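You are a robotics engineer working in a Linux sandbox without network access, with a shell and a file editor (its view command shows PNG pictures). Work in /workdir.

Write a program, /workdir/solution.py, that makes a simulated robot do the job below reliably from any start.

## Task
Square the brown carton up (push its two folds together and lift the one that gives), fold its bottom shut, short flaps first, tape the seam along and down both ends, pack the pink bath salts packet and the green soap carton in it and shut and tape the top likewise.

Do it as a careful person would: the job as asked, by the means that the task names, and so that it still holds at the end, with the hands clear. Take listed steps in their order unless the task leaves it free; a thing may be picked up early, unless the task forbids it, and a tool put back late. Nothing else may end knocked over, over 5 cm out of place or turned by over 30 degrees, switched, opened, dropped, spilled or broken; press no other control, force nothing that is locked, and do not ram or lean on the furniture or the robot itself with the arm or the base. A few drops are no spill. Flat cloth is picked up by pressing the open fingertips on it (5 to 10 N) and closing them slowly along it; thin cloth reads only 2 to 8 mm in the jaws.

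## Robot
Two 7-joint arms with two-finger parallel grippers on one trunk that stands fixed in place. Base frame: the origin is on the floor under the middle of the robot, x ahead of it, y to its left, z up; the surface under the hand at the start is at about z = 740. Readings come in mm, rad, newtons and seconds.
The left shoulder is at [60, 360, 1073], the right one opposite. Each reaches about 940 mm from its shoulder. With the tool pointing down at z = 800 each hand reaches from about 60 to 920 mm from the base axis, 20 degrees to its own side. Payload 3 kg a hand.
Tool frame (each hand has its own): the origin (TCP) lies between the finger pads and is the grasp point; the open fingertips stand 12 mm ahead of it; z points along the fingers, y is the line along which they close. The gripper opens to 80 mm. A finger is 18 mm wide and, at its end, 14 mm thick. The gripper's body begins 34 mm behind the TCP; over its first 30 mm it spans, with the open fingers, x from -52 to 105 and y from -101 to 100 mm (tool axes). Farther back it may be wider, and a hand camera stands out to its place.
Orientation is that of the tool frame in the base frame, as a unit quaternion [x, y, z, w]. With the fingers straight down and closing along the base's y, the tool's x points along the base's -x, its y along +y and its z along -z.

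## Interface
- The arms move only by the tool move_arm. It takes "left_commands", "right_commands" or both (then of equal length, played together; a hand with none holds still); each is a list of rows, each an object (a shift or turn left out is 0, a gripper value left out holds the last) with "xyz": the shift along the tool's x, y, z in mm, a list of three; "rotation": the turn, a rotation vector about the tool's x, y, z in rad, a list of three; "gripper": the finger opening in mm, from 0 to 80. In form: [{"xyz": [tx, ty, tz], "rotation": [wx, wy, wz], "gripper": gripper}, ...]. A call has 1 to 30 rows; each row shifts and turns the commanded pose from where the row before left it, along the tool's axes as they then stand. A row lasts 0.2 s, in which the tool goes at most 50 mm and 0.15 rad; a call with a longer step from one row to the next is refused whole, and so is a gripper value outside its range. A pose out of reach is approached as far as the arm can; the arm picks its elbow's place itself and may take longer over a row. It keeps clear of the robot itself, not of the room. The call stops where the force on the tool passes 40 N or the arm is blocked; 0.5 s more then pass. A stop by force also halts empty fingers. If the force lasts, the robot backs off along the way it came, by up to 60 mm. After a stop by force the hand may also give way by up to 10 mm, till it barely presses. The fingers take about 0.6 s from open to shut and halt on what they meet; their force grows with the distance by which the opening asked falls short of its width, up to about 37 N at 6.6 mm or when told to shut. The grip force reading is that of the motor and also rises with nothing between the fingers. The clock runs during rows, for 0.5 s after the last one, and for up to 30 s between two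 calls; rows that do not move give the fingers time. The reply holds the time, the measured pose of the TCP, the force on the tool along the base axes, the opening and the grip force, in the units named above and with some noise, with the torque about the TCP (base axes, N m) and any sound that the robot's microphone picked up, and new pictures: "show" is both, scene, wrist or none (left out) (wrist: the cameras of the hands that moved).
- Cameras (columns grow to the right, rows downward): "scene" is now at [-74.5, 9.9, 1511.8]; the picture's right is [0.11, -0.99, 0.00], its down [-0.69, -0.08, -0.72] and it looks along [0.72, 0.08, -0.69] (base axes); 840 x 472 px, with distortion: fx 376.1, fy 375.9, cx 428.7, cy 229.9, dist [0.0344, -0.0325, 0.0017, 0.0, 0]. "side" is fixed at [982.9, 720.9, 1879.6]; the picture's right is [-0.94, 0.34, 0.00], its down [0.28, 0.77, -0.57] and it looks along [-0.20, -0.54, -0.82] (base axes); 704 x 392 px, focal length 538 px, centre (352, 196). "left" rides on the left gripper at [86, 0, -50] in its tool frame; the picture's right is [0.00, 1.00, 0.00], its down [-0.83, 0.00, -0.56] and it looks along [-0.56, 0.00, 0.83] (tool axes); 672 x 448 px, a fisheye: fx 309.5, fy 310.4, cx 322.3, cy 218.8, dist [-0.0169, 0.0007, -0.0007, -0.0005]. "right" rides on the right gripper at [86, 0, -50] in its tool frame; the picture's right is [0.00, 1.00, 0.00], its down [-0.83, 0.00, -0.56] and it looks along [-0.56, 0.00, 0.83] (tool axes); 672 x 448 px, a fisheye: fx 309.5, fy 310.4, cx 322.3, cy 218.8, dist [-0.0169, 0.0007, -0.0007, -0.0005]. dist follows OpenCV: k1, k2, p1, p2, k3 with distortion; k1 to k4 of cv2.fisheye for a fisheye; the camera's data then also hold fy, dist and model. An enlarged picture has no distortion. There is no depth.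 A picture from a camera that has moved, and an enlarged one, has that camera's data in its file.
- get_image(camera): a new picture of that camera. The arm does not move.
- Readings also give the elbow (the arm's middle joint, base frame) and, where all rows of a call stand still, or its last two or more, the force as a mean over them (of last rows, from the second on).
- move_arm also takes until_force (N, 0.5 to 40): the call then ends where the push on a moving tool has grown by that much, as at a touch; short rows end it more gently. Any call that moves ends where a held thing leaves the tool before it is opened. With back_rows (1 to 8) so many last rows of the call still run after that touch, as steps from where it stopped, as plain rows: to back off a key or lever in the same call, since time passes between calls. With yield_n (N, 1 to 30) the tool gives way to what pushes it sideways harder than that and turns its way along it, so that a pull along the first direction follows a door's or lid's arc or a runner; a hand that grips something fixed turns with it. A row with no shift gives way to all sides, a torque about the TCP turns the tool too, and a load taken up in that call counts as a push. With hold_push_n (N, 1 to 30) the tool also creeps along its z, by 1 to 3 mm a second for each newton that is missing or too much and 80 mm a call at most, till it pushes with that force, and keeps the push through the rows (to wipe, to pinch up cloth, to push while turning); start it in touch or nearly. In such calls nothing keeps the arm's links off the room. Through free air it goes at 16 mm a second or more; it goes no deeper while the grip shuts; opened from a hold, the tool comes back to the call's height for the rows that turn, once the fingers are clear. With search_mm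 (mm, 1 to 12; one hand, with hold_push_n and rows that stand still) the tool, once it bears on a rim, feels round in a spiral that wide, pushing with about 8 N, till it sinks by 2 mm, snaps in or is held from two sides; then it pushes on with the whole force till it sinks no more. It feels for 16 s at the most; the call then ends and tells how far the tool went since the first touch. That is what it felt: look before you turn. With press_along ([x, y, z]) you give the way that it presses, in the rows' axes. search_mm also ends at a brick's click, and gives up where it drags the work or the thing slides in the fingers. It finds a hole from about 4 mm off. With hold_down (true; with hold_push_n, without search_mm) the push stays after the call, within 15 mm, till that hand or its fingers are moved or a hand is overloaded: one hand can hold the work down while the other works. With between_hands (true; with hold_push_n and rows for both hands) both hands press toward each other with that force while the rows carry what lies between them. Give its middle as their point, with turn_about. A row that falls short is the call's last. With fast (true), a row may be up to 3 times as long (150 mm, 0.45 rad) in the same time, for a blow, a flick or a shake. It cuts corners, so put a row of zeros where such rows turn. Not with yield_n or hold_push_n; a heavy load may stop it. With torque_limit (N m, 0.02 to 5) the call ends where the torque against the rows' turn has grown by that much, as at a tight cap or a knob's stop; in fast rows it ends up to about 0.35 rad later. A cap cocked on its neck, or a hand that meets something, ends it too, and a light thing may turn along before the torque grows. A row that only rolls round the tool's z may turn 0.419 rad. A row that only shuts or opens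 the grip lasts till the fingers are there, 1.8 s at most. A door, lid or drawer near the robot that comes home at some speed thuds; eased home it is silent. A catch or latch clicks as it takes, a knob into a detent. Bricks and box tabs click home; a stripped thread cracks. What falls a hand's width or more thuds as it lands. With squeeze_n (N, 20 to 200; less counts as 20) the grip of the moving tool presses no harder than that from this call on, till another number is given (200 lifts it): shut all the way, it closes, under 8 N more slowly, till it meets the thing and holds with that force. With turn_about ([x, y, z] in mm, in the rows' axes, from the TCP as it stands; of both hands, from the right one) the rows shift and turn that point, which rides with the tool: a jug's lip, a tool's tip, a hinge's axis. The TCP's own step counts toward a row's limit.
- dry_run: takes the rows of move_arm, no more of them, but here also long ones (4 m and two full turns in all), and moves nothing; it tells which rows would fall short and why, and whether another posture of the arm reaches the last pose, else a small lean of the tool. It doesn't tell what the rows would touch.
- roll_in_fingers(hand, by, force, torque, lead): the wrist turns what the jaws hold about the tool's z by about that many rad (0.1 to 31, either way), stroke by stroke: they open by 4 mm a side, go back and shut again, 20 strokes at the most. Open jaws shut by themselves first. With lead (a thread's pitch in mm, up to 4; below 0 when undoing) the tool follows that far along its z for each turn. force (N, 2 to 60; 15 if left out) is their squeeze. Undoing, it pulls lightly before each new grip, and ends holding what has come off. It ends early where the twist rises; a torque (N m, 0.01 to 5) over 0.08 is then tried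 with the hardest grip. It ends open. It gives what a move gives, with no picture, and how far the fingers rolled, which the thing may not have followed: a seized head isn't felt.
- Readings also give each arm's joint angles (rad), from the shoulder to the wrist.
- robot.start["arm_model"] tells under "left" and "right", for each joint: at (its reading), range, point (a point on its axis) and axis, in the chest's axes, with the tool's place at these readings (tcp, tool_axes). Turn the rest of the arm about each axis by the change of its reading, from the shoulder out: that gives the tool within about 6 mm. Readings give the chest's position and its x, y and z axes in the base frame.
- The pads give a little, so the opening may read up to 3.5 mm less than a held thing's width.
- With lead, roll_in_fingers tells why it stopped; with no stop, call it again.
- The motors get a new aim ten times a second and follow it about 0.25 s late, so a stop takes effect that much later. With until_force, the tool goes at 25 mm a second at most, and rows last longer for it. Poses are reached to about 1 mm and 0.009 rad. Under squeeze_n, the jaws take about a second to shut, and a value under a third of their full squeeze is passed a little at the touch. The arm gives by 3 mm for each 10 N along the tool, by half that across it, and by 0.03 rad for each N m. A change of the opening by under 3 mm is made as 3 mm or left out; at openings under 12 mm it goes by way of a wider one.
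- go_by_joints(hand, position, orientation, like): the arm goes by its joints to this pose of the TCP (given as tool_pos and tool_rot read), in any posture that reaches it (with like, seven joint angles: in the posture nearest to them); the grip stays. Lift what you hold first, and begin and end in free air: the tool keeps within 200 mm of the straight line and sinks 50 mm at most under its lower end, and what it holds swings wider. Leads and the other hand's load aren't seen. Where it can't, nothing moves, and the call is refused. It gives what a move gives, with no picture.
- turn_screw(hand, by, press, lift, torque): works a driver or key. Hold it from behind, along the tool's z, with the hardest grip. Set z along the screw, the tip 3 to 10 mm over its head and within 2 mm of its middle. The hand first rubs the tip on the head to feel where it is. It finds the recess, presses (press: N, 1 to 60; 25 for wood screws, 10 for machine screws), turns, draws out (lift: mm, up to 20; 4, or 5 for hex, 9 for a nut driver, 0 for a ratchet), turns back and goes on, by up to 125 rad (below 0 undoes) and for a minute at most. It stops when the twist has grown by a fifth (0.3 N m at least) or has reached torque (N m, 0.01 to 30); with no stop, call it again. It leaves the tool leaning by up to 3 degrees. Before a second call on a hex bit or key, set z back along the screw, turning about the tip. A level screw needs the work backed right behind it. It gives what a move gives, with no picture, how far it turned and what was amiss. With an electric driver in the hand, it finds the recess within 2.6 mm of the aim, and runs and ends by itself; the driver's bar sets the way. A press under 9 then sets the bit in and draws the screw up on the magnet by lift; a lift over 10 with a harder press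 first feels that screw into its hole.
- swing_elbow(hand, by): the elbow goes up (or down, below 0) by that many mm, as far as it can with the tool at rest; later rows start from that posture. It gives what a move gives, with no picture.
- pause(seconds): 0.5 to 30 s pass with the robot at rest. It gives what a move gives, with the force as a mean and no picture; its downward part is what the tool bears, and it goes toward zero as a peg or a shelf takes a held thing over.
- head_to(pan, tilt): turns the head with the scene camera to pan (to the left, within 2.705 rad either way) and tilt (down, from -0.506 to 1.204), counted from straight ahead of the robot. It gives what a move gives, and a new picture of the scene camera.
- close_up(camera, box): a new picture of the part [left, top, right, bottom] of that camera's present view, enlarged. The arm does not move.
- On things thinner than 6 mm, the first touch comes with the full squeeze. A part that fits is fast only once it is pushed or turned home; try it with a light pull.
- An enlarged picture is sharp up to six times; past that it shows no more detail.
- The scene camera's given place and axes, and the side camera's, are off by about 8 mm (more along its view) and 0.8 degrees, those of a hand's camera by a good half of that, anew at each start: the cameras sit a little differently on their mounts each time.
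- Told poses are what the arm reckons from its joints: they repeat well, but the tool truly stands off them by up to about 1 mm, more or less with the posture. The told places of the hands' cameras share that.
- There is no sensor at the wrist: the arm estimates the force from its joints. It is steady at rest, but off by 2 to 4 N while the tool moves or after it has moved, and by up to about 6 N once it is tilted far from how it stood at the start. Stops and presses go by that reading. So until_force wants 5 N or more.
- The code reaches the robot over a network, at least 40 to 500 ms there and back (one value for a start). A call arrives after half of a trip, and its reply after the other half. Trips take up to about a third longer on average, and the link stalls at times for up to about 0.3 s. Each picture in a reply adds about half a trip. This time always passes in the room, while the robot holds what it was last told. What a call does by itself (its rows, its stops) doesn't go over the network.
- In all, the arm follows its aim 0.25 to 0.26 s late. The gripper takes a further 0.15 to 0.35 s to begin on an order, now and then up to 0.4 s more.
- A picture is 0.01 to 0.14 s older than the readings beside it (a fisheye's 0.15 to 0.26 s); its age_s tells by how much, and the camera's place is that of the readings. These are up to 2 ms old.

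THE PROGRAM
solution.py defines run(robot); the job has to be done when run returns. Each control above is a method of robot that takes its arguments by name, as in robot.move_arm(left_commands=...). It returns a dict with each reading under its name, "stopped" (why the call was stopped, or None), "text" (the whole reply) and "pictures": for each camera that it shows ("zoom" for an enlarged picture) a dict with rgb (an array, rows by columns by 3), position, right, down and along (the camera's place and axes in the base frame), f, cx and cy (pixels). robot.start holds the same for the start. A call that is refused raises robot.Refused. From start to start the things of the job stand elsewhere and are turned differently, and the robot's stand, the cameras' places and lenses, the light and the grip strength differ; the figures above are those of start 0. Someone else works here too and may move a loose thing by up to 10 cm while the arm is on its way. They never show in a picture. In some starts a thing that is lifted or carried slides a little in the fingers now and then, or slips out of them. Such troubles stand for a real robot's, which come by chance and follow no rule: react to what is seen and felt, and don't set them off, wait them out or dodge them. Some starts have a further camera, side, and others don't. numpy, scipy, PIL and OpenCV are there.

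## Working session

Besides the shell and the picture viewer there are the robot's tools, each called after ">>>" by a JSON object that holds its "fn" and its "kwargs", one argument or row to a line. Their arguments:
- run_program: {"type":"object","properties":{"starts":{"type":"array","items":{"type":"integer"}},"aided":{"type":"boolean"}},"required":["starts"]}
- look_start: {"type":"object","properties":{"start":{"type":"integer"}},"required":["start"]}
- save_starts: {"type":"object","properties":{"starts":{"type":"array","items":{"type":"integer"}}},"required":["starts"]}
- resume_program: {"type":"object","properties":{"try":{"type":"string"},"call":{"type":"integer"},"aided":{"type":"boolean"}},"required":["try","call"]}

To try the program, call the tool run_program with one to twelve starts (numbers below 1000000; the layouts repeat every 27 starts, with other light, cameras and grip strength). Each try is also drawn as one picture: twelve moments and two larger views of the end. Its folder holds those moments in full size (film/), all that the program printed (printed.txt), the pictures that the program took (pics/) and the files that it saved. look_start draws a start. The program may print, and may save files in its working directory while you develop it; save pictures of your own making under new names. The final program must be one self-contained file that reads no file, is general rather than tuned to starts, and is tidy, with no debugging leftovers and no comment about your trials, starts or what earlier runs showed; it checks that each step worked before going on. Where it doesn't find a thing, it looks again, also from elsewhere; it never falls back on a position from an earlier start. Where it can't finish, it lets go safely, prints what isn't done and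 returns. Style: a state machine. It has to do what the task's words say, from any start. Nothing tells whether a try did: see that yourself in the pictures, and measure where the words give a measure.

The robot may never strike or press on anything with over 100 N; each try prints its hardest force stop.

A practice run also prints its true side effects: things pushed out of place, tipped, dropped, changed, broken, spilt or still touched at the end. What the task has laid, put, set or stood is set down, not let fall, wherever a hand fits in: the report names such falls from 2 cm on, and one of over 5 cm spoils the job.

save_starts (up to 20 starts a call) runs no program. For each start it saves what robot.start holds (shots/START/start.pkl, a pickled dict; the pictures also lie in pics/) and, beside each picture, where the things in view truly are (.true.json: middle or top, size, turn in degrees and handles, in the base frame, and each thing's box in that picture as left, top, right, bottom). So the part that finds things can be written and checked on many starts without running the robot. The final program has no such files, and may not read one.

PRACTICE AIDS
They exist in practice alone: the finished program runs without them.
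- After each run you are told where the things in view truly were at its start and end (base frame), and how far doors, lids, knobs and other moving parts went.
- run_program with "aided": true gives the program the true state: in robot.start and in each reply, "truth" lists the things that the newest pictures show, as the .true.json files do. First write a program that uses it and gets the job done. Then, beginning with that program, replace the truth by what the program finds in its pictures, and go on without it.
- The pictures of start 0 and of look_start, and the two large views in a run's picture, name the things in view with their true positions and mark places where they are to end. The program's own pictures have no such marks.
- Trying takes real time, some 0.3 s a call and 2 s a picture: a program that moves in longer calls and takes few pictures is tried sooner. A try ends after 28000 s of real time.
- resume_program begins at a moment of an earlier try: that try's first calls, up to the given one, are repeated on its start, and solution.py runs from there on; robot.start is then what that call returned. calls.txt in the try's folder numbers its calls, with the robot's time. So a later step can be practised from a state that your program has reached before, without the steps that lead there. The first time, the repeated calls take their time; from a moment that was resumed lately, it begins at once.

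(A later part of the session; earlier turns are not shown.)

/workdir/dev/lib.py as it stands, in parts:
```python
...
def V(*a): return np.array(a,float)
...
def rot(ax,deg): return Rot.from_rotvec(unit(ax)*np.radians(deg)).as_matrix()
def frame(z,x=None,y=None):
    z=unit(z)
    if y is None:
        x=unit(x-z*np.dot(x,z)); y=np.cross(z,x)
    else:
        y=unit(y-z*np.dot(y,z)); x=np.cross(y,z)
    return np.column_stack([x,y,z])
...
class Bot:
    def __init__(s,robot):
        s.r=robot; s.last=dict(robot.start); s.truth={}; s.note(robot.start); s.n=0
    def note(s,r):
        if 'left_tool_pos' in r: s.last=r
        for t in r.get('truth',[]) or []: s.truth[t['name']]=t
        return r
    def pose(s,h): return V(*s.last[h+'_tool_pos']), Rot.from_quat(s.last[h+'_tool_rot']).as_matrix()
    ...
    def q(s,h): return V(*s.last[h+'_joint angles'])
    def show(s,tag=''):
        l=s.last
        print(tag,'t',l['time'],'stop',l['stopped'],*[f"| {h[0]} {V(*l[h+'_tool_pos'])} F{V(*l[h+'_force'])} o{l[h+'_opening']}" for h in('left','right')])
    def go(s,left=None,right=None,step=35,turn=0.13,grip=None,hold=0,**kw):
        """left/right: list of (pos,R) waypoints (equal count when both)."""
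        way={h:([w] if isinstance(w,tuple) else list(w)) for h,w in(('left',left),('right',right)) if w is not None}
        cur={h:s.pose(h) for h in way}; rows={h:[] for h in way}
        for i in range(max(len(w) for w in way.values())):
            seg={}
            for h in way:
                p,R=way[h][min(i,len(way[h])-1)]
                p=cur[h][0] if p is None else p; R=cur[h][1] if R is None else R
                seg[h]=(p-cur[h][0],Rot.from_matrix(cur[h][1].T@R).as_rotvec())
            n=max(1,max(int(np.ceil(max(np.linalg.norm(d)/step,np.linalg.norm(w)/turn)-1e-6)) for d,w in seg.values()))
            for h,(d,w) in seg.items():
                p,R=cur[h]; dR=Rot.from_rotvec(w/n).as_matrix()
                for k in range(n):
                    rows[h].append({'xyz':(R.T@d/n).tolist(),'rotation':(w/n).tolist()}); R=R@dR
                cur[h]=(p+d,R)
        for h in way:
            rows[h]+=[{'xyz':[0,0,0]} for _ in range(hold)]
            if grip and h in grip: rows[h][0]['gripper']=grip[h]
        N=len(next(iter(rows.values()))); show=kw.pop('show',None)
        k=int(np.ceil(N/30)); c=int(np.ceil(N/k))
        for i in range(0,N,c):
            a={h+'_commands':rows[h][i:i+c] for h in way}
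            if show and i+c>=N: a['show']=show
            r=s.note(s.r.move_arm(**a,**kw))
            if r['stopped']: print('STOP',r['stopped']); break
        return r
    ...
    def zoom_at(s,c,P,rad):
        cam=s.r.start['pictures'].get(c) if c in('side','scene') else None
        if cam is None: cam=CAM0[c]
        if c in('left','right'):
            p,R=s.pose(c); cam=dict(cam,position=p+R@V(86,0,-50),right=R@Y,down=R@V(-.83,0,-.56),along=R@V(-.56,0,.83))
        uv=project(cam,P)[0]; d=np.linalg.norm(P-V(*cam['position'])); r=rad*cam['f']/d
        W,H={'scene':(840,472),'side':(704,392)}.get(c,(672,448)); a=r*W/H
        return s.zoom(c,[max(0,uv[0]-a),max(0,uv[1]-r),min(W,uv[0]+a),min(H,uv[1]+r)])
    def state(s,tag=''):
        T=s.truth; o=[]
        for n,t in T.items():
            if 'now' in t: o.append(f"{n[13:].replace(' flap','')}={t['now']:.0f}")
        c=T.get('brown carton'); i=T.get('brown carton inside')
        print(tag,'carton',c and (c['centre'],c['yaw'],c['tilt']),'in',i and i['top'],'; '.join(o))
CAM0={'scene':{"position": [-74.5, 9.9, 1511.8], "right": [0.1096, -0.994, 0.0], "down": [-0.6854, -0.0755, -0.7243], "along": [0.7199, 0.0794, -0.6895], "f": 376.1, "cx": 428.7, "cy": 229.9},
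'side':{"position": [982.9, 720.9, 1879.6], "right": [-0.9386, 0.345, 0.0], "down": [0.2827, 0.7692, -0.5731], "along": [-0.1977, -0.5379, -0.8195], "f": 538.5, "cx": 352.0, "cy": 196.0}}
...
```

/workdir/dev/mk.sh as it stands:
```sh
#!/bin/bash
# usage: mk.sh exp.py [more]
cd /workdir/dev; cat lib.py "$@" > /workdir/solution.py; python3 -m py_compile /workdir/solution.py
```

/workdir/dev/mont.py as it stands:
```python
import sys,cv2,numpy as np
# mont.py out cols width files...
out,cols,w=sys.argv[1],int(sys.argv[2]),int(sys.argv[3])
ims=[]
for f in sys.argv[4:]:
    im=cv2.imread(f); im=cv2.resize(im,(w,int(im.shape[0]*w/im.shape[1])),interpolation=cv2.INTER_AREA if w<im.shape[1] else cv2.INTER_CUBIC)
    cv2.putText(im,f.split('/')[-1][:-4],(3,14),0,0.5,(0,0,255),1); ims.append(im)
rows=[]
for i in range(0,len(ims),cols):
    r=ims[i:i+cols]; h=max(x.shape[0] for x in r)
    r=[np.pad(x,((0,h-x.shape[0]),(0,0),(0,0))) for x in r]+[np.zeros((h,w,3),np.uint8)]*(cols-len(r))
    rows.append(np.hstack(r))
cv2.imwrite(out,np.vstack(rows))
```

>>> {"fn": "run_program", "kwargs": {
  "starts": [3],
  "aided": true
}}

```text
start 3: the program ran to its end; ended at 38 s after 21 calls; force stops 0; side effects: none; picture: runs/006_start3/film.png
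truly, at the start (base frame, mm): brown carton middle [704.0, -72.0, 742.0], turned -82.0 degrees; pink bath salts packet middle [759.0, 188.0, 761.0], turned 134.0 degrees; brown carton inside top [660.0, -78.0, 818.0], turned -82.0 degrees; green soap carton middle [636.0, 114.0, 756.0], turned -140.0 degrees; brown carton back bottom flap middle [638.0, -233.0, 751.0], turned to 0.0 degrees (shut 90.0, open 0.0); brown carton right bottom flap middle [646.0, -262.0, 744.0], turned to -0.0 degrees (shut 90.0, open 0.0); brown carton front bottom flap middle [616.0, -85.0, 742.0], turned to 0.0 degrees (shut 90.0, open 0.0); brown carton left bottom flap middle [616.0, -54.0, 748.0], turned to 0.0 degrees (shut 90.0, open 0.0); brown carton back wall middle [726.0, -220.0, 751.0], turned to 178.0 degrees (shut 90.0, open 0.0); brown carton left wall middle [700.0, -42.0, 748.0], turned to 2.0 degrees (shut 90.0, open 0.0); red tape gun middle [736.0, -423.0, 769.0], turned 6.0 degrees; brown carton back top flap middle [814.0, -207.0, 751.0], turned to 0.0 degrees (shut 90.0, open 0.0); brown carton left top flap middle [784.0, -30.0, 748.0], turned to 0.0 degrees (shut 90.0, open 0.0)
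truly, at the end (base frame, mm): brown carton middle [705.0, -71.0, 742.0], turned -82.0 degrees; pink bath salts packet middle [759.0, 188.0, 761.0], turned 134.0 degrees; brown carton inside top [661.0, -77.0, 818.0], turned -82.0 degrees; green soap carton middle [588.0, 143.0, 756.0], turned -136.0 degrees; brown carton left wall middle [700.0, -41.0, 748.0], turned to 2.0 degrees (shut 90.0, open 0.0); brown carton left top flap middle [784.0, -29.0, 748.0], turned to 0.0 degrees (shut 90.0, open 0.0); brown carton left bottom flap middle [616.0, -53.0, 748.0], turned to 0.0 degrees (shut 90.0, open 0.0); brown carton front top flap middle [793.0, -58.0, 742.0], turned to 0.0 degrees (shut 90.0, open 0.0); brown carton front bottom flap middle [617.0, -84.0, 742.0], turned to 0.0 degrees (shut 90.0, open 0.0); brown carton right wall middle [731.0, -249.0, 744.0], turned to 2.0 degrees (shut 90.0, open 0.0); brown carton back wall middle [726.0, -219.0, 751.0], turned to 178.0 degrees (shut 90.0, open 0.0); red tape gun middle [737.0, -432.0, 769.0], turned 5.0 degrees; brown carton right bottom flap middle [647.0, -261.0, 744.0], turned to -0.1 degrees (shut 90.0, open 0.0); brown carton right top flap middle [815.0, -237.0, 744.0], turned to -0.1 degrees (shut 90.0, open 0.0); brown carton back bottom flap middle [638.0, -232.0, 751.0], turned to 0.1 degrees (shut 90.0, open 0.0); brown carton back top flap middle [814.0, -206.0, 751.0], turned to 0.1 degrees (shut 90.0, open 0.0)
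truly, parts that move: brown carton back bottom flap turns from 90 (shut) to 0 (open) degrees: 0 at the start, 0 to 0.1 on the way, 0.1 at the end; brown carton right bottom flap turns from 90 (shut) to 0 (open) degrees: -0 at the start, -0.1 to -0 on the way, -0.1 at the end; brown carton front bottom flap turns from 90 (shut) to 0 (open) degrees: 0 at the start, 0 to 0 on the way, 0 at the end; brown carton left bottom flap turns from 90 (shut) to 0 (open) degrees: 0 at the start, 0 to 0 on the way, 0 at the end; brown carton back wall turns from 90 (shut) to 0 (open) degrees: 178 at the start, 178 to 178 on the way, 178 at the end; brown carton left wall turns from 90 (shut) to 0 (open) degrees: 2 at the start, 2 to 2 on the way, 2 at the end; brown carton back top flap turns from 90 (shut) to 0 (open) degrees: 0 at the start, 0 to 0.1 on the way, 0.1 at the end; brown carton left top flap turns from 90 (shut) to 0 (open) degrees: 0 at the start, 0 to 0 on the way, 0 at the end
ttom=0; left bottom=0; back wall=178; left wall=2; back top=0; left top=0; front top=0
touch at 155.3446973226293
10 t 13.5 stop None | l [688.9  44.2 754.1] F[-1.5  2.6  0.2] o50.0 | r [ 740.1 -328.1  772.3] F[ 0.8 -5.3 -2.8] o50.0
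 carton ([704.0, -68.0, 745.0], -82.0, 2) in [660.0, -72.0, 822.0] back bottom=0; right bottom=-0; front bottom=0; left bottom=0; back wall=178; left wall=2; back top=0; left top=0; front top=0
20 t 16.1 stop None | l [689.   46.9 753.7] F[-2.7  6.9  1.4] o50.0 | r [ 739.4 -323.7  795.7] F[  0.7 -10.8  -0.6] o50.0
 carton ([704.0, -66.0, 751.0], -82.0, 5) in [659.0, -65.0, 827.0] back bottom=0; right bottom=-0; front bottom=0; left bottom=0; back wall=178; left wall=2; back top=0; left top=0; front top=0
35 t 19.0 stop None | l [688.8  42.9 754.2] F[-1.2 -0.4  0.3] o50.0 | r [ 735.7 -297.7  827. ] F[ 0.5 -3.1  0.6] o50.0
 carton ([705.0, -71.0, 742.0], -82.0, 0) in [661.0, -77.0, 818.0] back bottom=0; right bottom=-0; front bottom=0; left bottom=0; back wall=178; left wall=2; back top=0; left top=0; front top=0
50 t 21.8 stop None | l [688.8  42.9 754.2] F[-1.4 -0.4  0.1] o50.0 | r [ 732.8 -277.1  853. ] F[ 0.5 -3.1  1.4] o50.0
 carton ([705.0, -71.0, 742.0], -82.0, 0) in [661.0, -77.0, 818.0] back bottom=0; right bottom=-0; front bottom=0; left bottom=0; back wall=178; left wall=2; back top=0; left top=0; front top=0
65 t 24.6 stop None | l [688.8  42.9 754.2] F[-1.4 -0.4  0.2] o50.0 | r [ 728.2 -244.8  870.6] F[ 0.5 -2.3  0.9] o50.0
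 carton ([705.0, -71.0, 742.0], -82.0, 0) in [661.0, -77.0, 818.0] back bottom=0; right bottom=-0; front bottom=0; left bottom=0; back wall=178; left wall=2; back top=0; left top=0; front top=0
80 t 27.5 stop None | l [688.8  42.8 754.2] F[-1.3 -0.5  0.2] o50.0 | r [ 723.1 -208.9  880.8] F[ 0.9 -0.9 -1.2] o50.0
 carton ([705.0, -71.0, 742.0], -82.0, 0) in [661.0, -77.0, 818.0] back bottom=0; right bottom=-0; front bottom=0; left bottom=0; back wall=178; left wall=2; back top=0; left top=0; front top=0
 t 31.3 stop None | l [688.8  42.8 754.2] F[-1.4 -0.5  0.3] o50.0 | r [ 736.7 -308.2  880.8] F[ 0.6 -0.6 -1.5] o50.0
 carton ([705.0, -71.0, 742.0], -82.0, 0) in [661.0, -77.0, 818.0] back bottom=0; right bottom=-0; front bottom=0; left bottom=0; back wall=178; left wall=2; back top=0; left top=0; front top=0
 carton ([705.0, -71.0, 742.0], -82.0, 0) in [661.0, -77.0, 818.0] back bottom=0; right bottom=-0; front bottom=0; left bottom=0; back wall=178; left wall=2; back top=0; left top=0; front top=0
```

```bash
cd /workdir/runs/006_start3/; head -8 printed.txt | cut -c1-200; cd pics; python3 /workdir/dev/mont.py /tmp/m.png 2 640 $(ls *_zoom.png | head -4)
```

```text
 t 4.3 stop None | l [686.9  51.5 774.2] F[-1.  -0.8  1.2] o50.0 | r [ 743.1 -346.9  773.9] F[ 1.4 -0.4  2.3] o50.0
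 t 6.3 stop None | l [686.1  52.2 753. ] F[-1.5 -0.7  1.5] o50.0 | r [ 742.9 -344.5  755. ] F[ 1.7 -1.2  3.5] o50.0
 t 7.9 stop None | l [688.5  40.9 754.2] F[-1.8  0.9  0. ] o50.0 | r [ 742.8 -344.8  754.8] F[ 1.6 -1.   4. ] o50.0
STOP stopped in row 12 (right hand): the force on the tool changed by as much as was asked; the commanded pose now lies on the row's line, as far along as the tool got
touch t 11.1 stop stopped in row 12 (right hand): the force on the tool changed by as much as was asked; the commanded pose now lies on the row's line, as far along as the tool got | l [688.7  43.1 75
 carton ([704.0, -70.0, 742.0], -82.0, 0) in [660.0, -76.0, 818.0] back bottom=0; right bottom=-0; front bottom=0; left bottom=0; back wall=178; left wall=2; back top=0; left top=0; front top=0
touch at 155.3446973226293
10 t 13.5 stop None | l [688.9  44.2 754.1] F[-1.5  2.6  0.2] o50.0 | r [ 740.1 -328.1  772.3] F[ 0.8 -5.3 -2.8] o50.0
```

View /tmp/m.png

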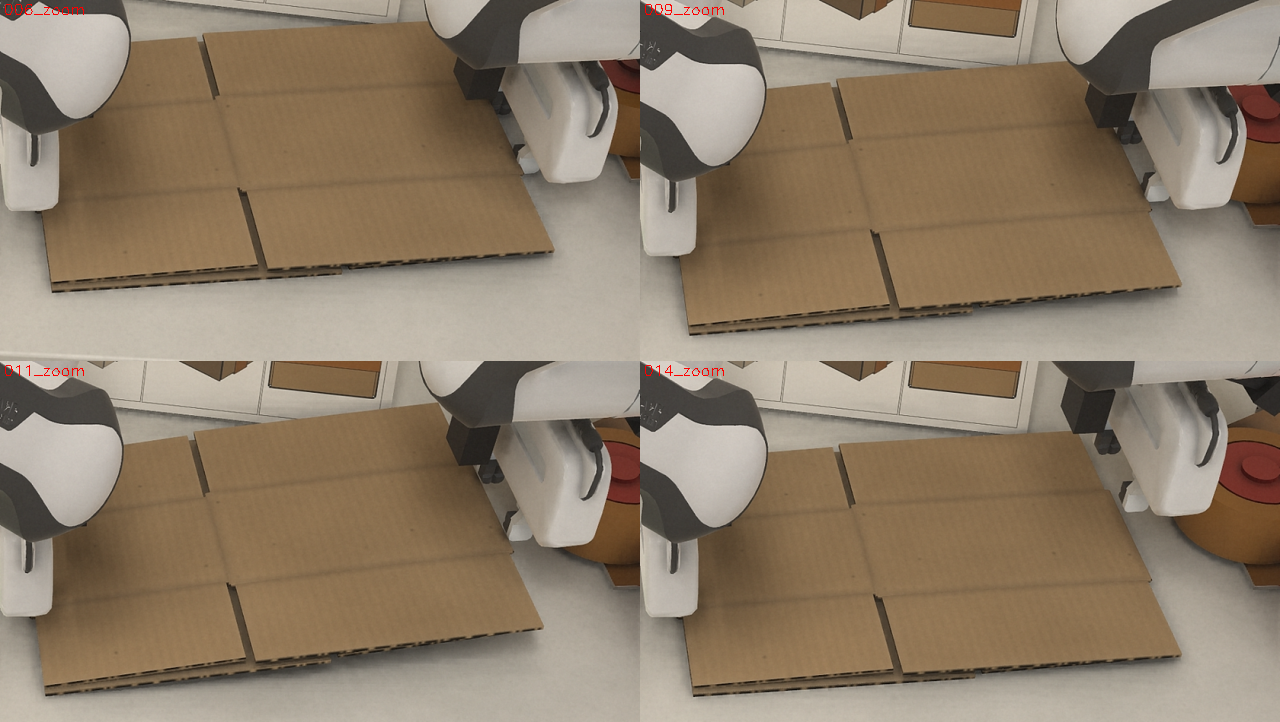

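```bash
cd /workdir/dev; python3 - <<'EOF'
s=open('lib.py').read()
s=s.replace("""print(tag,'t',l['time'],'stop',l['stopped'],*[f"| {h[0]} {V(*l[h+'_tool_pos'])} F{V(*l[h+'_force'])} o{l[h+'_opening']}" for h in('left','right')])""",
"""f=lambda v:','.join('%.0f'%x for x in v)
        print(tag,*[f"{h[0].upper()}{f(l[h+'_tool_pos'])} F{f(l[h+'_force'])} o{l[h+'_opening']:.0f}" for h in('left','right')],end=end)""")
s=s.replace("def show(s,tag=''):","def show(s,tag='',end='\\n'):")
s=s.replace("print('STOP',r['stopped']); break","print('STOP',r['stopped'][11:70]); break")
s=s.replace("""        T=s.truth; o=[]
        for n,t in T.items():
            if 'now' in t: o.append(f"{n[13:].replace(' flap','')}={t['now']:.0f}")
        c=T.get('brown carton'); i=T.get('brown carton inside')
        print(tag,'carton',c and (c['centre'],c['yaw'],c['tilt']),'in',i and i['top'],'; '.join(o))""",
"""        T=s.truth; f=lambda v:','.join('%.0f'%x for x in v)
        g=lambda n:('%.0f'%T['brown carton '+n]['now']+('' if T['brown carton '+n].get('n')==s.n else '?')) if 'brown carton '+n in T else '-'
        c=T.get('brown carton'); i=T.get('brown carton inside')
        print(tag,'C',c and f"{f(c['centre'])} y{c['yaw']:.0f} t{c['tilt']}{'' if c.get('n')==s.n else '?'}",'in',i and f(i['top']),'wall',g('left wall'),g('back wall'),*[e[0]+':'+' '.join(g(f'{k} {e} flap') for k in('left','right','front','back')) for e in('bottom','top')])""")
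s=s.replace("for t in r.get('truth',[]) or []: s.truth[t['name']]=t","if r.get('pictures'):\n            s.n+=1\n            for t in r.get('truth',[]) or []: s.truth[t['name']]=dict(t,n=s.n)")
s=s.replace("s.r=robot; s.last=dict(robot.start); s.truth={}; s.note(robot.start); s.n=0","s.r=robot; s.last=dict(robot.start); s.truth={}; s.n=0; s.note(robot.start)\n        for k in('scene','side'):\n            if k in robot.start.get('pictures',{}): CAM0[k]={a:v for a,v in robot.start['pictures'][k].items() if a!='rgb'}")
open('lib.py','w').write(s)
EOF
cat > e3.py <<'EOF'
def run(robot):
    b=Bot(robot)
    t=b.truth['brown carton']; C=V(*t['centre']); C[2]=740; ex=rot(Z,t['yaw'])@X; eu=np.cross(Z,ex)
    RL=frame(-Z,x=-ex); RR=frame(-Z,x=ex)
    A=C-105*ex; B=C+105*ex
    pl=A-ex*20+Z*13.5; pr=B+ex*(150+22)+Z*13.5
    b.go(left=[(pl+Z*150,RL),(pl+Z*20,RL)],right=[(pr+Z*150,RR),(pr+Z*20,RR)],grip={'left':50,'right':50})
    b.go(left=(pl,RL),right=(pr,RR),step=8,hold=2)
    b.go(left=(A-ex*9+Z*13.5,RL),step=4)
    b.go(right=(pr-ex*30,RR),step=2,until_force=8); b.show('touch')
    p0=b.pose('right')[0]
    b.go(right=(p0+Z*45-ex*4,RR),step=8,hold=2); b.show('lift')
    for k in range(9):
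        b.go(right=(b.pose('right')[0]-ex*4,RR),step=2,hold=2); b.show(k,'')
        b.zoom_at('scene',B+Z*50,140); b.state()
        if b.truth['brown carton left wall']['now']>10: break
    for th in (30,45,60,75,85):
        a=np.radians(th); r=150
        p=B+ex*(r*np.cos(a)+9-4)+Z*(13.5+r*(np.sin(a)-np.sin(np.radians(2))))
        b.go(right=(p,RR),step=8,hold=2); b.show(th,'')
        b.zoom_at('scene',B+Z*50,140); b.state()
    b.go(right=(b.pose('right')[0]+ex*100,RR),step=10,hold=2); b.show()
    b.zoom_at('scene',B+Z*50,140); b.state()
    robot.pause(seconds=5)
    b.zoom_at('scene',B+Z*50,140); b.state()
EOF
./mk.sh e3.py
```

```text
(no output)
```

>>> {"fn": "run_program", "kwargs": {
  "starts": [2],
  "aided": true
}}

```text
start 2: the program ran to its end; ended at 56 s after 37 calls; force stops 0; side effects: none; picture: runs/007_start2/film.png
truly, at the start (base frame, mm): brown carton middle [705.0, -175.0, 742.0], turned -90.0 degrees; pink bath salts packet middle [881.0, 32.0, 761.0], turned -58.0 degrees; brown carton inside top [660.0, -175.0, 818.0], turned -90.0 degrees; green soap carton middle [578.0, 64.0, 756.0], turned 20.0 degrees; brown carton back bottom flap middle [616.0, -325.0, 751.0], turned to 0.0 degrees (shut 90.0, open 0.0); brown carton right bottom flap middle [620.0, -355.0, 744.0], turned to -0.0 degrees (shut 90.0, open 0.0); brown carton back wall middle [705.0, -325.0, 751.0], turned to 178.0 degrees (shut 90.0, open 0.0); brown carton front bottom flap middle [616.0, -175.0, 742.0], turned to 0.0 degrees (shut 90.0, open 0.0); brown carton back top flap middle [794.0, -325.0, 751.0], turned to 0.0 degrees (shut 90.0, open 0.0); brown carton left bottom flap middle [620.0, -145.0, 748.0], turned to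 0.0 degrees (shut 90.0, open 0.0); brown carton left wall middle [705.0, -145.0, 748.0], turned to 2.0 degrees (shut 90.0, open 0.0); brown carton front top flap middle [794.0, -175.0, 742.0], turned to 0.0 degrees (shut 90.0, open 0.0); brown carton left top flap middle [790.0, -145.0, 748.0], turned to 0.0 degrees (shut 90.0, open 0.0); red tape gun middle [744.0, -586.0, 769.0], turned 10.0 degrees
truly, at the end (base frame, mm): brown carton middle [706.0, -172.0, 742.0], turned -90.0 degrees; pink bath salts packet middle [881.0, 32.0, 761.0], turned -58.0 degrees; brown carton inside top [661.0, -172.0, 818.0], turned -90.0 degrees; green soap carton middle [578.0, 64.0, 756.0], turned 20.0 degrees; brown carton left wall middle [706.0, -142.0, 748.0], turned to 2.0 degrees (shut 90.0, open 0.0); brown carton left top flap middle [790.0, -142.0, 748.0], turned to 0.0 degrees (shut 90.0, open 0.0); brown carton left bottom flap middle [621.0, -142.0, 748.0], turned to 0.0 degrees (shut 90.0, open 0.0); brown carton front top flap middle [794.0, -172.0, 742.0], turned to 0.0 degrees (shut 90.0, open 0.0); brown carton front bottom flap middle [617.0, -172.0, 742.0], turned to 0.0 degrees (shut 90.0, open 0.0); brown carton right wall middle [705.0, -352.0, 744.0], turned to 2.0 degrees (shut 90.0, open 0.0); brown carton back wall middle [705.0, -322.0, 751.0], turned to 178.0 degrees (shut 90.0, open 0.0); brown carton right bottom flap middle [620.0, -352.0, 744.0], turned to -0.0 degrees (shut 90.0, open 0.0); brown carton right top flap middle [790.0, -352.0, 744.0], turned to -0.0 degrees (shut 90.0, open 0.0); brown carton back bottom flap middle [616.0, -322.0, 751.0], turned to 0.0 degrees (shut 90.0, open 0.0); brown carton back top flap middle [794.0,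 -322.0, 751.0], turned to 0.0 degrees (shut 90.0, open 0.0); red tape gun middle [744.0, -586.0, 769.0], turned 10.0 degrees
truly, parts that move: brown carton back bottom flap turns from 90 (shut) to 0 (open) degrees: 0 at the start, 0 to 0 on the way, 0 at the end; brown carton right bottom flap turns from 90 (shut) to 0 (open) degrees: -0 at the start, -0 to -0 on the way, -0 at the end; brown carton back wall turns from 90 (shut) to 0 (open) degrees: 178 at the start, 178 to 178 on the way, 178 at the end; brown carton front bottom flap turns from 90 (shut) to 0 (open) degrees: 0 at the start, 0 to 0 on the way, 0 at the end; brown carton back top flap turns from 90 (shut) to 0 (open) degrees: 0 at the start, 0 to 0 on the way, 0 at the end; brown carton left bottom flap turns from 90 (shut) to 0 (open) degrees: 0 at the start, 0 to 0 on the way, 0 at the end; brown carton left wall turns from 90 (shut) to 0 (open) degrees: 2 at the start, 2 to 2 on the way, 2 at the end; brown carton front top flap turns from 90 (shut) to 0 (open) degrees: 0 at the start, 0 to 0 on the way, 0 at the end
STOP row 12 (right hand): the force on the tool changed by as mu
touch L706,-58,754 F0,1,0 o50 R705,-436,754 F-1,-3,-1 o50
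lift L706,-58,754 F0,0,0 o50 R705,-432,798 F-3,-1,-4 o50
0 L706,-58,754 F0,0,0 o50 R705,-429,798 F-2,-1,-3 o50 C 706,-172,742 y-90 t0 in 661,-172,818 wall 2 178 b:0 -0 0 0 t:0 - 0 0
1 L706,-58,754 F0,-0,0 o50 R705,-425,799 F-1,-2,-3 o50 C 706,-172,742 y-90 t0 in 661,-172,818 wall 2 178 b:0 -0 0 0 t:0 - 0 0
2 L706,-58,754 F0,-0,0 o50 R705,-420,800 F-1,-3,-2 o50 C 706,-172,742 y-90 t0 in 661,-172,818 wall 2 178 b:0 -0 0 0 t:0 - 0 0
3 L706,-58,754 F0,-0,0 o50 R705,-416,799 F-1,-3,-2 o50 C 706,-172,742 y-90 t0 in 661,-172,818 wall 2 178 b:0 -0 0 0 t:0 - 0 0
4 L706,-58,754 F0,0,0 o50 R705,-412,799 F-2,-3,-2 o50 C 706,-172,742 y-90 t0 in 661,-172,818 wall 2 178 b:0 -0 0 0 t:0 - 0 0
5 L706,-58,754 F0,0,0 o50 R705,-408,799 F-2,-3,-1 o50 C 706,-172,742 y-90 t0 in 661,-172,818 wall 2 178 b:0 -0 0 0 t:0 - 0 0
6 L706,-58,754 F0,0,0 o50 R705,-404,799 F-1,-5,-0 o50 C 706,-172,742 y-90 t0 in 661,-172,818 wall 2 178 b:0 -0 0 0 t:0 - 0 0
7 L706,-58,754 F0,0,0 o50 R705,-400,799 F-1,-3,-0 o50 C 706,-172,742 y-90 t0 in 661,-172,818 wall 2 178 b:0 -0 0 0 t:0 - 0 0
8 L706,-58,754 F0,0,0 o50 R705,-396,799 F-0,-3,1 o50 C 706,-172,742 y-90 t0 in 661,-172,818 wall 2 178 b:0 -0 0 0 t:0 - 0 0
30 L706,-58,754 F0,0,0 o50 R705,-415,823 F-2,-2,-2 o50 C 706,-172,742 y-90 t0 in 661,-172,818 wall 2 178 b:0 -0 0 0 t:0 - 0 0
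45 L706,-58,754 F0,0,0 o50 R705,-392,854 F2,-1,-1 o50 C 706,-172,742 y-90 t0 in 661,-172,818 wall 2 178 b:0 -0 0 0 t:0 - 0 0
60 L706,-58,754 F0,0,0 o50 R705,-360,878 F-0,-2,-2 o50 C 706,-172,742 y-90 t0 in 661,-172,818 wall 2 178 b:0 -0 0 0 t:0 - 0 0
75 L706,-58,754 F0,0,-0 o50 R705,-324,893 F-0,0,-0 o50 C 706,-172,742 y-90 t0 in 661,-172,818 wall 2 178 b:0 -0 0 0 t:0 - 0 0
85 L706,-58,754 F0,-0,-0 o50 R705,-298,898 F-2,-1,-2 o50 C 706,-172,742 y-90 t0 in 661,-172,818 wall 2 178 b:0 -0 0 0 t:0 - 0 0
 L706,-58,754 F0,-0,-0 o50 R705,-398,898 F0,-0,-1 o50
 C 706,-172,742 y-90 t0 in 661,-172,818 wall 2 178 b:0 -0 0 0 t:0 - 0 0
 C 706,-172,742 y-90 t0 in 661,-172,818 wall 2 178 b:0 -0 0 0 t:0 - 0 0
```

```bash
cd /workdir/dev; cat > e3.py <<'EOF'
def run(robot):
    b=Bot(robot)
    t=b.truth['brown carton']; C=V(*t['centre']); C[2]=740; ex=rot(Z,t['yaw'])@X; eu=np.cross(Z,ex)
    RL=frame(-Z,x=-ex); RR=frame(-Z,x=ex)
    A=C-105*ex; B=C+105*ex
    pl=A-ex*20+Z*13.5; pr=B+ex*(150+22)+Z*13.5
    b.go(left=[(pl+Z*150,RL),(pl+Z*20,RL)],right=[(pr+Z*150,RR),(pr+Z*20,RR)],grip={'left':50,'right':50})
    b.go(left=(pl,RL),right=(pr,RR),step=8,hold=2)
    b.go(left=(A-ex*2+Z*13.5,RL),right=(pr-ex*22,RR),step=4,hold=2); b.show('touch')
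    p0=b.pose('right')[0]
    b.go(right=(p0+Z*45-ex*4,RR),step=8,hold=2); b.show('lift')
    for k in range(6):
        b.go(right=(b.pose('right')[0]-ex*5,RR),step=2,hold=2); b.show(k,'')
        b.zoom_at('scene',B+Z*50,140); b.state()
        if b.truth['brown carton left wall']['now']>10: break
    else: return
    for th in (30,45,60,75,85):
        a=np.radians(th); r=150
        p=B+ex*(r*np.cos(a)+9-4)+Z*(13.5+r*(np.sin(a)-np.sin(np.radians(2))))
        b.go(right=(p,RR),step=8,hold=2); b.show(th,'')
        b.zoom_at('scene',B+Z*50,140); b.state()
    b.go(right=(b.pose('right')[0]+ex*100,RR),step=10,hold=2); b.show()
    b.zoom_at('scene',B+Z*50,140); b.state()
    robot.pause(seconds=5)
    b.zoom_at('scene',B+Z*50,140); b.state()
EOF
./mk.sh e3.py
```

```text
(no output)
```

>>> {"fn": "run_program", "kwargs": {
  "starts": [2],
  "aided": true
}}

```text
start 2: the program ran to its end; ended at 25 s after 16 calls; force stops 1, the hardest at 40 N; side effects: carton is still touched; carton right is still touched; carton left is still touched; picture: runs/008_start2/film.png
truly, at the start (base frame, mm): brown carton middle [705.0, -175.0, 742.0], turned -90.0 degrees; pink bath salts packet middle [881.0, 32.0, 761.0], turned -58.0 degrees; brown carton inside top [660.0, -175.0, 818.0], turned -90.0 degrees; green soap carton middle [578.0, 64.0, 756.0], turned 20.0 degrees; brown carton back bottom flap middle [616.0, -325.0, 751.0], turned to 0.0 degrees (shut 90.0, open 0.0); brown carton right bottom flap middle [620.0, -355.0, 744.0], turned to -0.0 degrees (shut 90.0, open 0.0); brown carton back wall middle [705.0, -325.0, 751.0], turned to 178.0 degrees (shut 90.0, open 0.0); brown carton front bottom flap middle [616.0, -175.0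, 742.0], turned to 0.0 degrees (shut 90.0, open 0.0); brown carton back top flap middle [794.0, -325.0, 751.0], turned to 0.0 degrees (shut 90.0, open 0.0); brown carton left bottom flap middle [620.0, -145.0, 748.0], turned to 0.0 degrees (shut 90.0, open 0.0); brown carton left wall middle [705.0, -145.0, 748.0], turned to 2.0 degrees (shut 90.0, open 0.0); brown carton front top flap middle [794.0, -175.0, 742.0], turned to 0.0 degrees (shut 90.0, open 0.0); brown carton left top flap middle [790.0, -145.0, 748.0], turned to 0.0 degrees (shut 90.0, open 0.0); red tape gun middle [744.0, -586.0, 769.0], turned 10.0 degrees
truly, at the end (base frame, mm): brown carton middle [709.0, -163.0, 756.0], turned -90.0 degrees; pink bath salts packet middle [881.0, 32.0, 761.0], turned -58.0 degrees; brown carton inside top [665.0, -153.0, 832.0], turned -90.0 degrees; green soap carton middle [578.0, 64.0, 756.0], turned 20.0 degrees; brown carton left wall middle [709.0, -133.0, 758.0], turned to 2.1 degrees (shut 90.0, open 0.0); brown carton right wall middle [708.0, -341.0, 783.0], turned to 2.0 degrees (shut 90.0, open 0.0); brown carton back wall middle [708.0, -311.0, 785.0], turned to 178.0 degrees (shut 90.0, open 0.0); brown carton left top flap middle [794.0, -133.0, 758.0], turned to 0.0 degrees (shut 90.0, open 0.0); brown carton left bottom flap middle [624.0, -132.0, 758.0], turned to 0.0 degrees (shut 90.0, open 0.0); brown carton right bottom flap middle [623.0, -341.0, 783.0], turned to -0.0 degrees (shut 90.0, open 0.0); brown carton right top flap middle [793.0, -342.0, 783.0], turned to -0.0 degrees (shut 90.0, open 0.0); brown carton front top flap middle [798.0, -164.0, 756.0], turned to 0.0 degrees (shut 90.0, open 0.0); brown carton back bottom flap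 middle [619.0, -310.0, 785.0], turned to 0.0 degrees (shut 90.0, open 0.0); brown carton front bottom flap middle [620.0, -163.0, 756.0], turned to 0.0 degrees (shut 90.0, open 0.0); brown carton back top flap middle [797.0, -311.0, 785.0], turned to 0.0 degrees (shut 90.0, open 0.0); red tape gun middle [744.0, -586.0, 769.0], turned 10.0 degrees
truly, parts that move: brown carton back bottom flap turns from 90 (shut) to 0 (open) degrees: 0 at the start, 0 to 0 on the way, 0 at the end; brown carton right bottom flap turns from 90 (shut) to 0 (open) degrees: -0 at the start, -0 to -0 on the way, -0 at the end; brown carton back wall turns from 90 (shut) to 0 (open) degrees: 178 at the start, 178 to 178 on the way, 178 at the end; brown carton front bottom flap turns from 90 (shut) to 0 (open) degrees: 0 at the start, 0 to 0 on the way, 0 at the end; brown carton back top flap turns from 90 (shut) to 0 (open) degrees: 0 at the start, 0 to 0 on the way, 0 at the end; brown carton left bottom flap turns from 90 (shut) to 0 (open) degrees: 0 at the start, 0 to 0 on the way, 0 at the end; brown carton left wall turns from 90 (shut) to 0 (open) degrees: 2 at the start, 2 to 2.1 on the way, 2.1 at the end; brown carton front top flap turns from 90 (shut) to 0 (open) degrees: 0 at the start, 0 to 0 on the way, 0 at the end
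touch L707,-60,753 F-1,15,3 o50 R705,-438,754 F0,-18,-2 o50
lift L708,-60,753 F-2,17,3 o50 R705,-434,800 F-1,-16,-0 o50
0 L708,-59,753 F-1,19,3 o50 R705,-433,800 F-2,-24,1 o50 C 707,-172,757 y-90 t8 in 663,-161,833 wall 2 178 b:0 -0 0 0 t:0 - 0 0
1 L708,-57,754 F-2,22,4 o50 R705,-430,801 F-1,-28,1 o50 C 708,-170,757 y-90 t8 in 663,-158,833 wall 2 178 b:0 -0 0 0 t:0 - 0 0
2 L709,-55,753 F-3,25,4 o50 R705,-428,802 F-1,-34,2 o50 C 708,-168,757 y-90 t9 in 664,-156,833 wall 2 178 b:0 -0 0 0 t:0 - 0 0
3 L709,-53,753 F-3,29,5 o50 R705,-426,802 F1,-39,3 o50 C 709,-166,757 y-90 t9 in 664,-154,833 wall 2 178 b:0 -0 0 0 t:0 - 0 0
STOP row 2 (right hand): the force on the tool passed its limit 
4 L710,-52,754 F-1,2,2 o50 R706,-426,802 F-0,-5,-1 o50 C 709,-165,756 y-90 t8 in 664,-154,832 wall 2 178 b:0 -0 0 0 t:0 - 0 0
5 L710,-50,754 F-1,6,2 o50 R705,-425,802 F-1,-10,-1 o50 C 709,-163,756 y-90 t8 in 665,-153,832 wall 2 178 b:0 -0 0 0 t:0 - 0 0
```

```bash
cd /workdir/dev; cat > e3.py <<'EOF'
def run(robot):
    b=Bot(robot)
    t=b.truth['brown carton']; C=V(*t['centre']); C[2]=740; ex=rot(Z,t['yaw'])@X; eu=np.cross(Z,ex)
    RL=frame(-Z,x=-ex); RR=frame(-Z,x=ex)
    A=C-105*ex; B=C+105*ex
    pl=A-ex*20+Z*12.5; pr=B+ex*(150+22)+Z*13.5
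    b.go(left=[(pl+Z*150,RL),(pl+Z*20,RL)],right=[(pr+Z*150,RR),(pr+Z*20,RR)],grip={'left':50,'right':50})
    b.go(left=(pl,RL),right=(pr,RR),step=8,hold=2)
    b.go(left=(A-ex*2+Z*12.5,RL),right=(pr-ex*22,RR),step=4,hold=2); b.show('touch')
    p0=b.pose('right')[0]
    b.go(right=(p0+Z*25-ex*6,RR),step=8,hold=2); b.show('lift')
    def tilt(h,deg):   # + = top leans to the left
        p,R=b.pose(h); c=p+R@V(-9,0,6); Q=rot(eu,-deg)
        b.go(**{h:(c+Q@(p-c),Q@R)},turn=0.03,hold=2)
    def st(k):
        b.show(k,''); b.zoom_at('scene',B+Z*50,140); b.state()
        return b.truth['brown carton left wall']['now']>6
    st('0')
    for h,d in (('left',4),('right',4),('right',3),('left',3),('right',4),('left',4),('right',6),('left',6)):
        tilt(h,d)
        if st(f'{h}{d}'): break
    else: return
    for th in (30,45,60,75,85):
        a=np.radians(th); r=150
        p=B+ex*(r*np.cos(a)+9-4)+Z*(13.5+r*(np.sin(a)-np.sin(np.radians(2))))
        b.go(right=(p,RR),step=8,hold=2); st(th)
    b.go(right=(b.pose('right')[0]+ex*100,RR),step=10,hold=2); st('off')
    robot.pause(seconds=5); st('5s')
EOF
./mk.sh e3.py
```

```text
(no output)
```

>>> {"fn": "run_program", "kwargs": {
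  "starts": [2],
  "aided": true
}}

```text
start 2: the program ran to its end; ended at 40 s after 23 calls; force stops 1, the hardest at 40 N; side effects: none; picture: runs/009_start2/film.png
truly, at the start (base frame, mm): brown carton middle [705.0, -175.0, 742.0], turned -90.0 degrees; pink bath salts packet middle [881.0, 32.0, 761.0], turned -58.0 degrees; brown carton inside top [660.0, -175.0, 818.0], turned -90.0 degrees; green soap carton middle [578.0, 64.0, 756.0], turned 20.0 degrees; brown carton back bottom flap middle [616.0, -325.0, 751.0], turned to 0.0 degrees (shut 90.0, open 0.0); brown carton right bottom flap middle [620.0, -355.0, 744.0], turned to -0.0 degrees (shut 90.0, open 0.0); brown carton back wall middle [705.0, -325.0, 751.0], turned to 178.0 degrees (shut 90.0, open 0.0); brown carton front bottom flap middle [616.0, -175.0, 742.0], turned to 0.0 degrees (shut 90.0, open 0.0); brown carton back top flap middle [794.0, -325.0, 751.0], turned to 0.0 degrees (shut 90.0, open 0.0); brown carton left bottom flap middle [620.0, -145.0, 748.0], turned to 0.0 degrees (shut 90.0, open 0.0); brown carton left wall middle [705.0, -145.0, 748.0], turned to 2.0 degrees (shut 90.0, open 0.0); brown carton front top flap middle [794.0, -175.0, 742.0], turned to 0.0 degrees (shut 90.0, open 0.0); brown carton left top flap middle [790.0, -145.0, 748.0], turned to 0.0 degrees (shut 90.0, open 0.0); red tape gun middle [744.0, -586.0, 769.0], turned 10.0 degrees
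truly, at the end (base frame, mm): brown carton middle [703.0, -181.0, 742.0], turned -90.0 degrees; pink bath salts packet middle [881.0, 32.0, 761.0], turned -58.0 degrees; brown carton inside top [659.0, -181.0, 818.0], turned -90.0 degrees; green soap carton middle [578.0, 64.0, 756.0], turned 20.0 degrees; brown carton left wall middle [703.0, -135.0, 790.0], turned to 36.5 degrees (shut 90.0, open 0.0); brown carton back wall middle [704.0, -301.0, 835.0], turned to 143.5 degrees (shut 90.0, open 0.0); brown carton left top flap middle [788.0, -134.0, 790.0], turned to 0.0 degrees (shut 90.0, open 0.0); brown carton right wall middle [705.0, -347.0, 787.0], turned to 36.5 degrees (shut 90.0, open 0.0); brown carton left bottom flap middle [618.0, -135.0, 790.0], turned to 0.0 degrees (shut 90.0, open 0.0); brown carton back top flap middle [793.0, -300.0, 835.0], turned to 0.0 degrees (shut 90.0, open 0.0); brown carton back bottom flap middle [616.0, -302.0, 835.0], turned to 0.0 degrees (shut 90.0, open 0.0); brown carton right top flap middle [790.0, -346.0, 787.0], turned to 0.2 degrees (shut 90.0, open 0.0); brown carton right bottom flap middle [620.0, -348.0, 787.0], turned to -0.0 degrees (shut 90.0, open 0.0); brown carton front top flap middle [792.0, -180.0, 742.0], turned to 0.2 degrees (shut 90.0, open 0.0); brown carton front bottom flap middle [615.0, -181.0, 742.0], turned to 0.1 degrees (shut 90.0, open 0.0); red tape gun middle [744.0, -586.0, 769.0], turned 10.0 degrees
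truly, parts that move: brown carton back bottom flap turns from 90 (shut) to 0 (open) degrees: 0 at the start, 0 to 0 on the way, 0 at the end; brown carton right bottom flap turns from 90 (shut) to 0 (open) degrees: -0 at the start, -0 to -0 on the way, -0 at the end; brown carton back wall turns from 90 (shut) to 0 (open) degrees: 178 at the start, 92.5 to 178 on the way, 143.5 at the end; brown carton front bottom flap turns from 90 (shut) to 0 (open) degrees: 0 at the start, 0 to 0.1 on the way, 0.1 at the end; brown carton back top flap turns from 90 (shut) to 0 (open) degrees: 0 at the start, 0 to 0 on the way, 0 at the end; brown carton left bottom flap turns from 90 (shut) to 0 (open) degrees: 0 at the start, 0 to 0 on the way, 0 at the end; brown carton left wall turns from 90 (shut) to 0 (open) degrees: 2 at the start, 2 to 87.5 on the way, 36.5 at the end; brown carton front top flap turns from 90 (shut) to 0 (open) degrees: 0 at the start, 0 to 0.2 on the way, 0.2 at the end
touch L708,-60,752 F-1,16,2 o50 R705,-438,754 F0,-17,-3 o50
lift L708,-58,752 F-0,19,1 o50 R706,-435,781 F-1,-22,-1 o50
0 L708,-58,752 F-0,19,1 o50 R706,-435,781 F-1,-22,-1 o50 C 707,-172,749 y-90 t4 in 662,-167,826 wall 2 178 b:0 -0 0 0 t:0 - 0 0
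left4 L708,-57,753 F-1,20,2 o50 R705,-435,781 F0,-22,-1 o50 C 707,-172,749 y-90 t4 in 662,-167,826 wall 2 178 b:0 -0 0 0 t:0 - 0 0
right4 L708,-58,753 F0,19,2 o50 R705,-434,781 F-1,-21,-2 o50 C 707,-173,742 y-90 t0 in 662,-173,819 wall 11 169 b:0 -0 0 0 t:0 - 0 0
30 L708,-57,753 F-1,21,2 o50 R706,-417,828 F-2,-23,6 o50 C 707,-172,742 y-90 t0 in 662,-173,819 wall 31 149 b:0 -0 0 0 t:0 - 0 0
STOP row 7 (right hand): the force on the tool passed its limit 
45 L708,-59,753 F-2,2,-0 o50 R707,-388,857 F-1,-4,-2 o50 C 707,-175,747 y-90 t3 in 663,-172,823 wall 48 132 b:0 -0 0 0 t:0 - 0 0
60 L711,-56,756 F-1,11,5 o50 R705,-364,878 F-2,-9,-1 o50 C 708,-180,748 y-91 t3 in 664,-175,824 wall 61 119 b:0 -0 0 0 t:0 - 0 0
75 L709,-57,753 F-1,8,2 o50 R705,-324,894 F-0,-10,1 o50 C 708,-219,759 y-90 t9 in 663,-207,835 wall 87 93 b:0 -0 0 0 t:0 - 0 0
85 L711,-52,753 F-2,19,3 o50 R706,-311,900 F-3,-34,7 o50 C 708,-215,769 y-91 t14 in 664,-196,844 wall 88 92 b:0 -0 0 0 t:0 - 0 0
off L708,-60,753 F1,-1,-0 o50 R706,-394,895 F-1,0,-0 o50 C 703,-181,742 y-90 t0 in 659,-181,818 wall 36 144 b:0 -0 0 0 t:0 - 0 0
5s L708,-60,753 F1,-1,-0 o50 R706,-394,895 F-1,0,-0 o50 C 703,-181,742 y-90 t0 in 659,-181,818 wall 36 144 b:0 -0 0 0 t:0 - 0 0
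```

```bash
cd /workdir/runs/009_start2/pics; python3 /workdir/dev/mont.py /tmp/m.png 3 460 $(ls *_zoom.png | tail -7|head -6)
```

```text
(no output)
```

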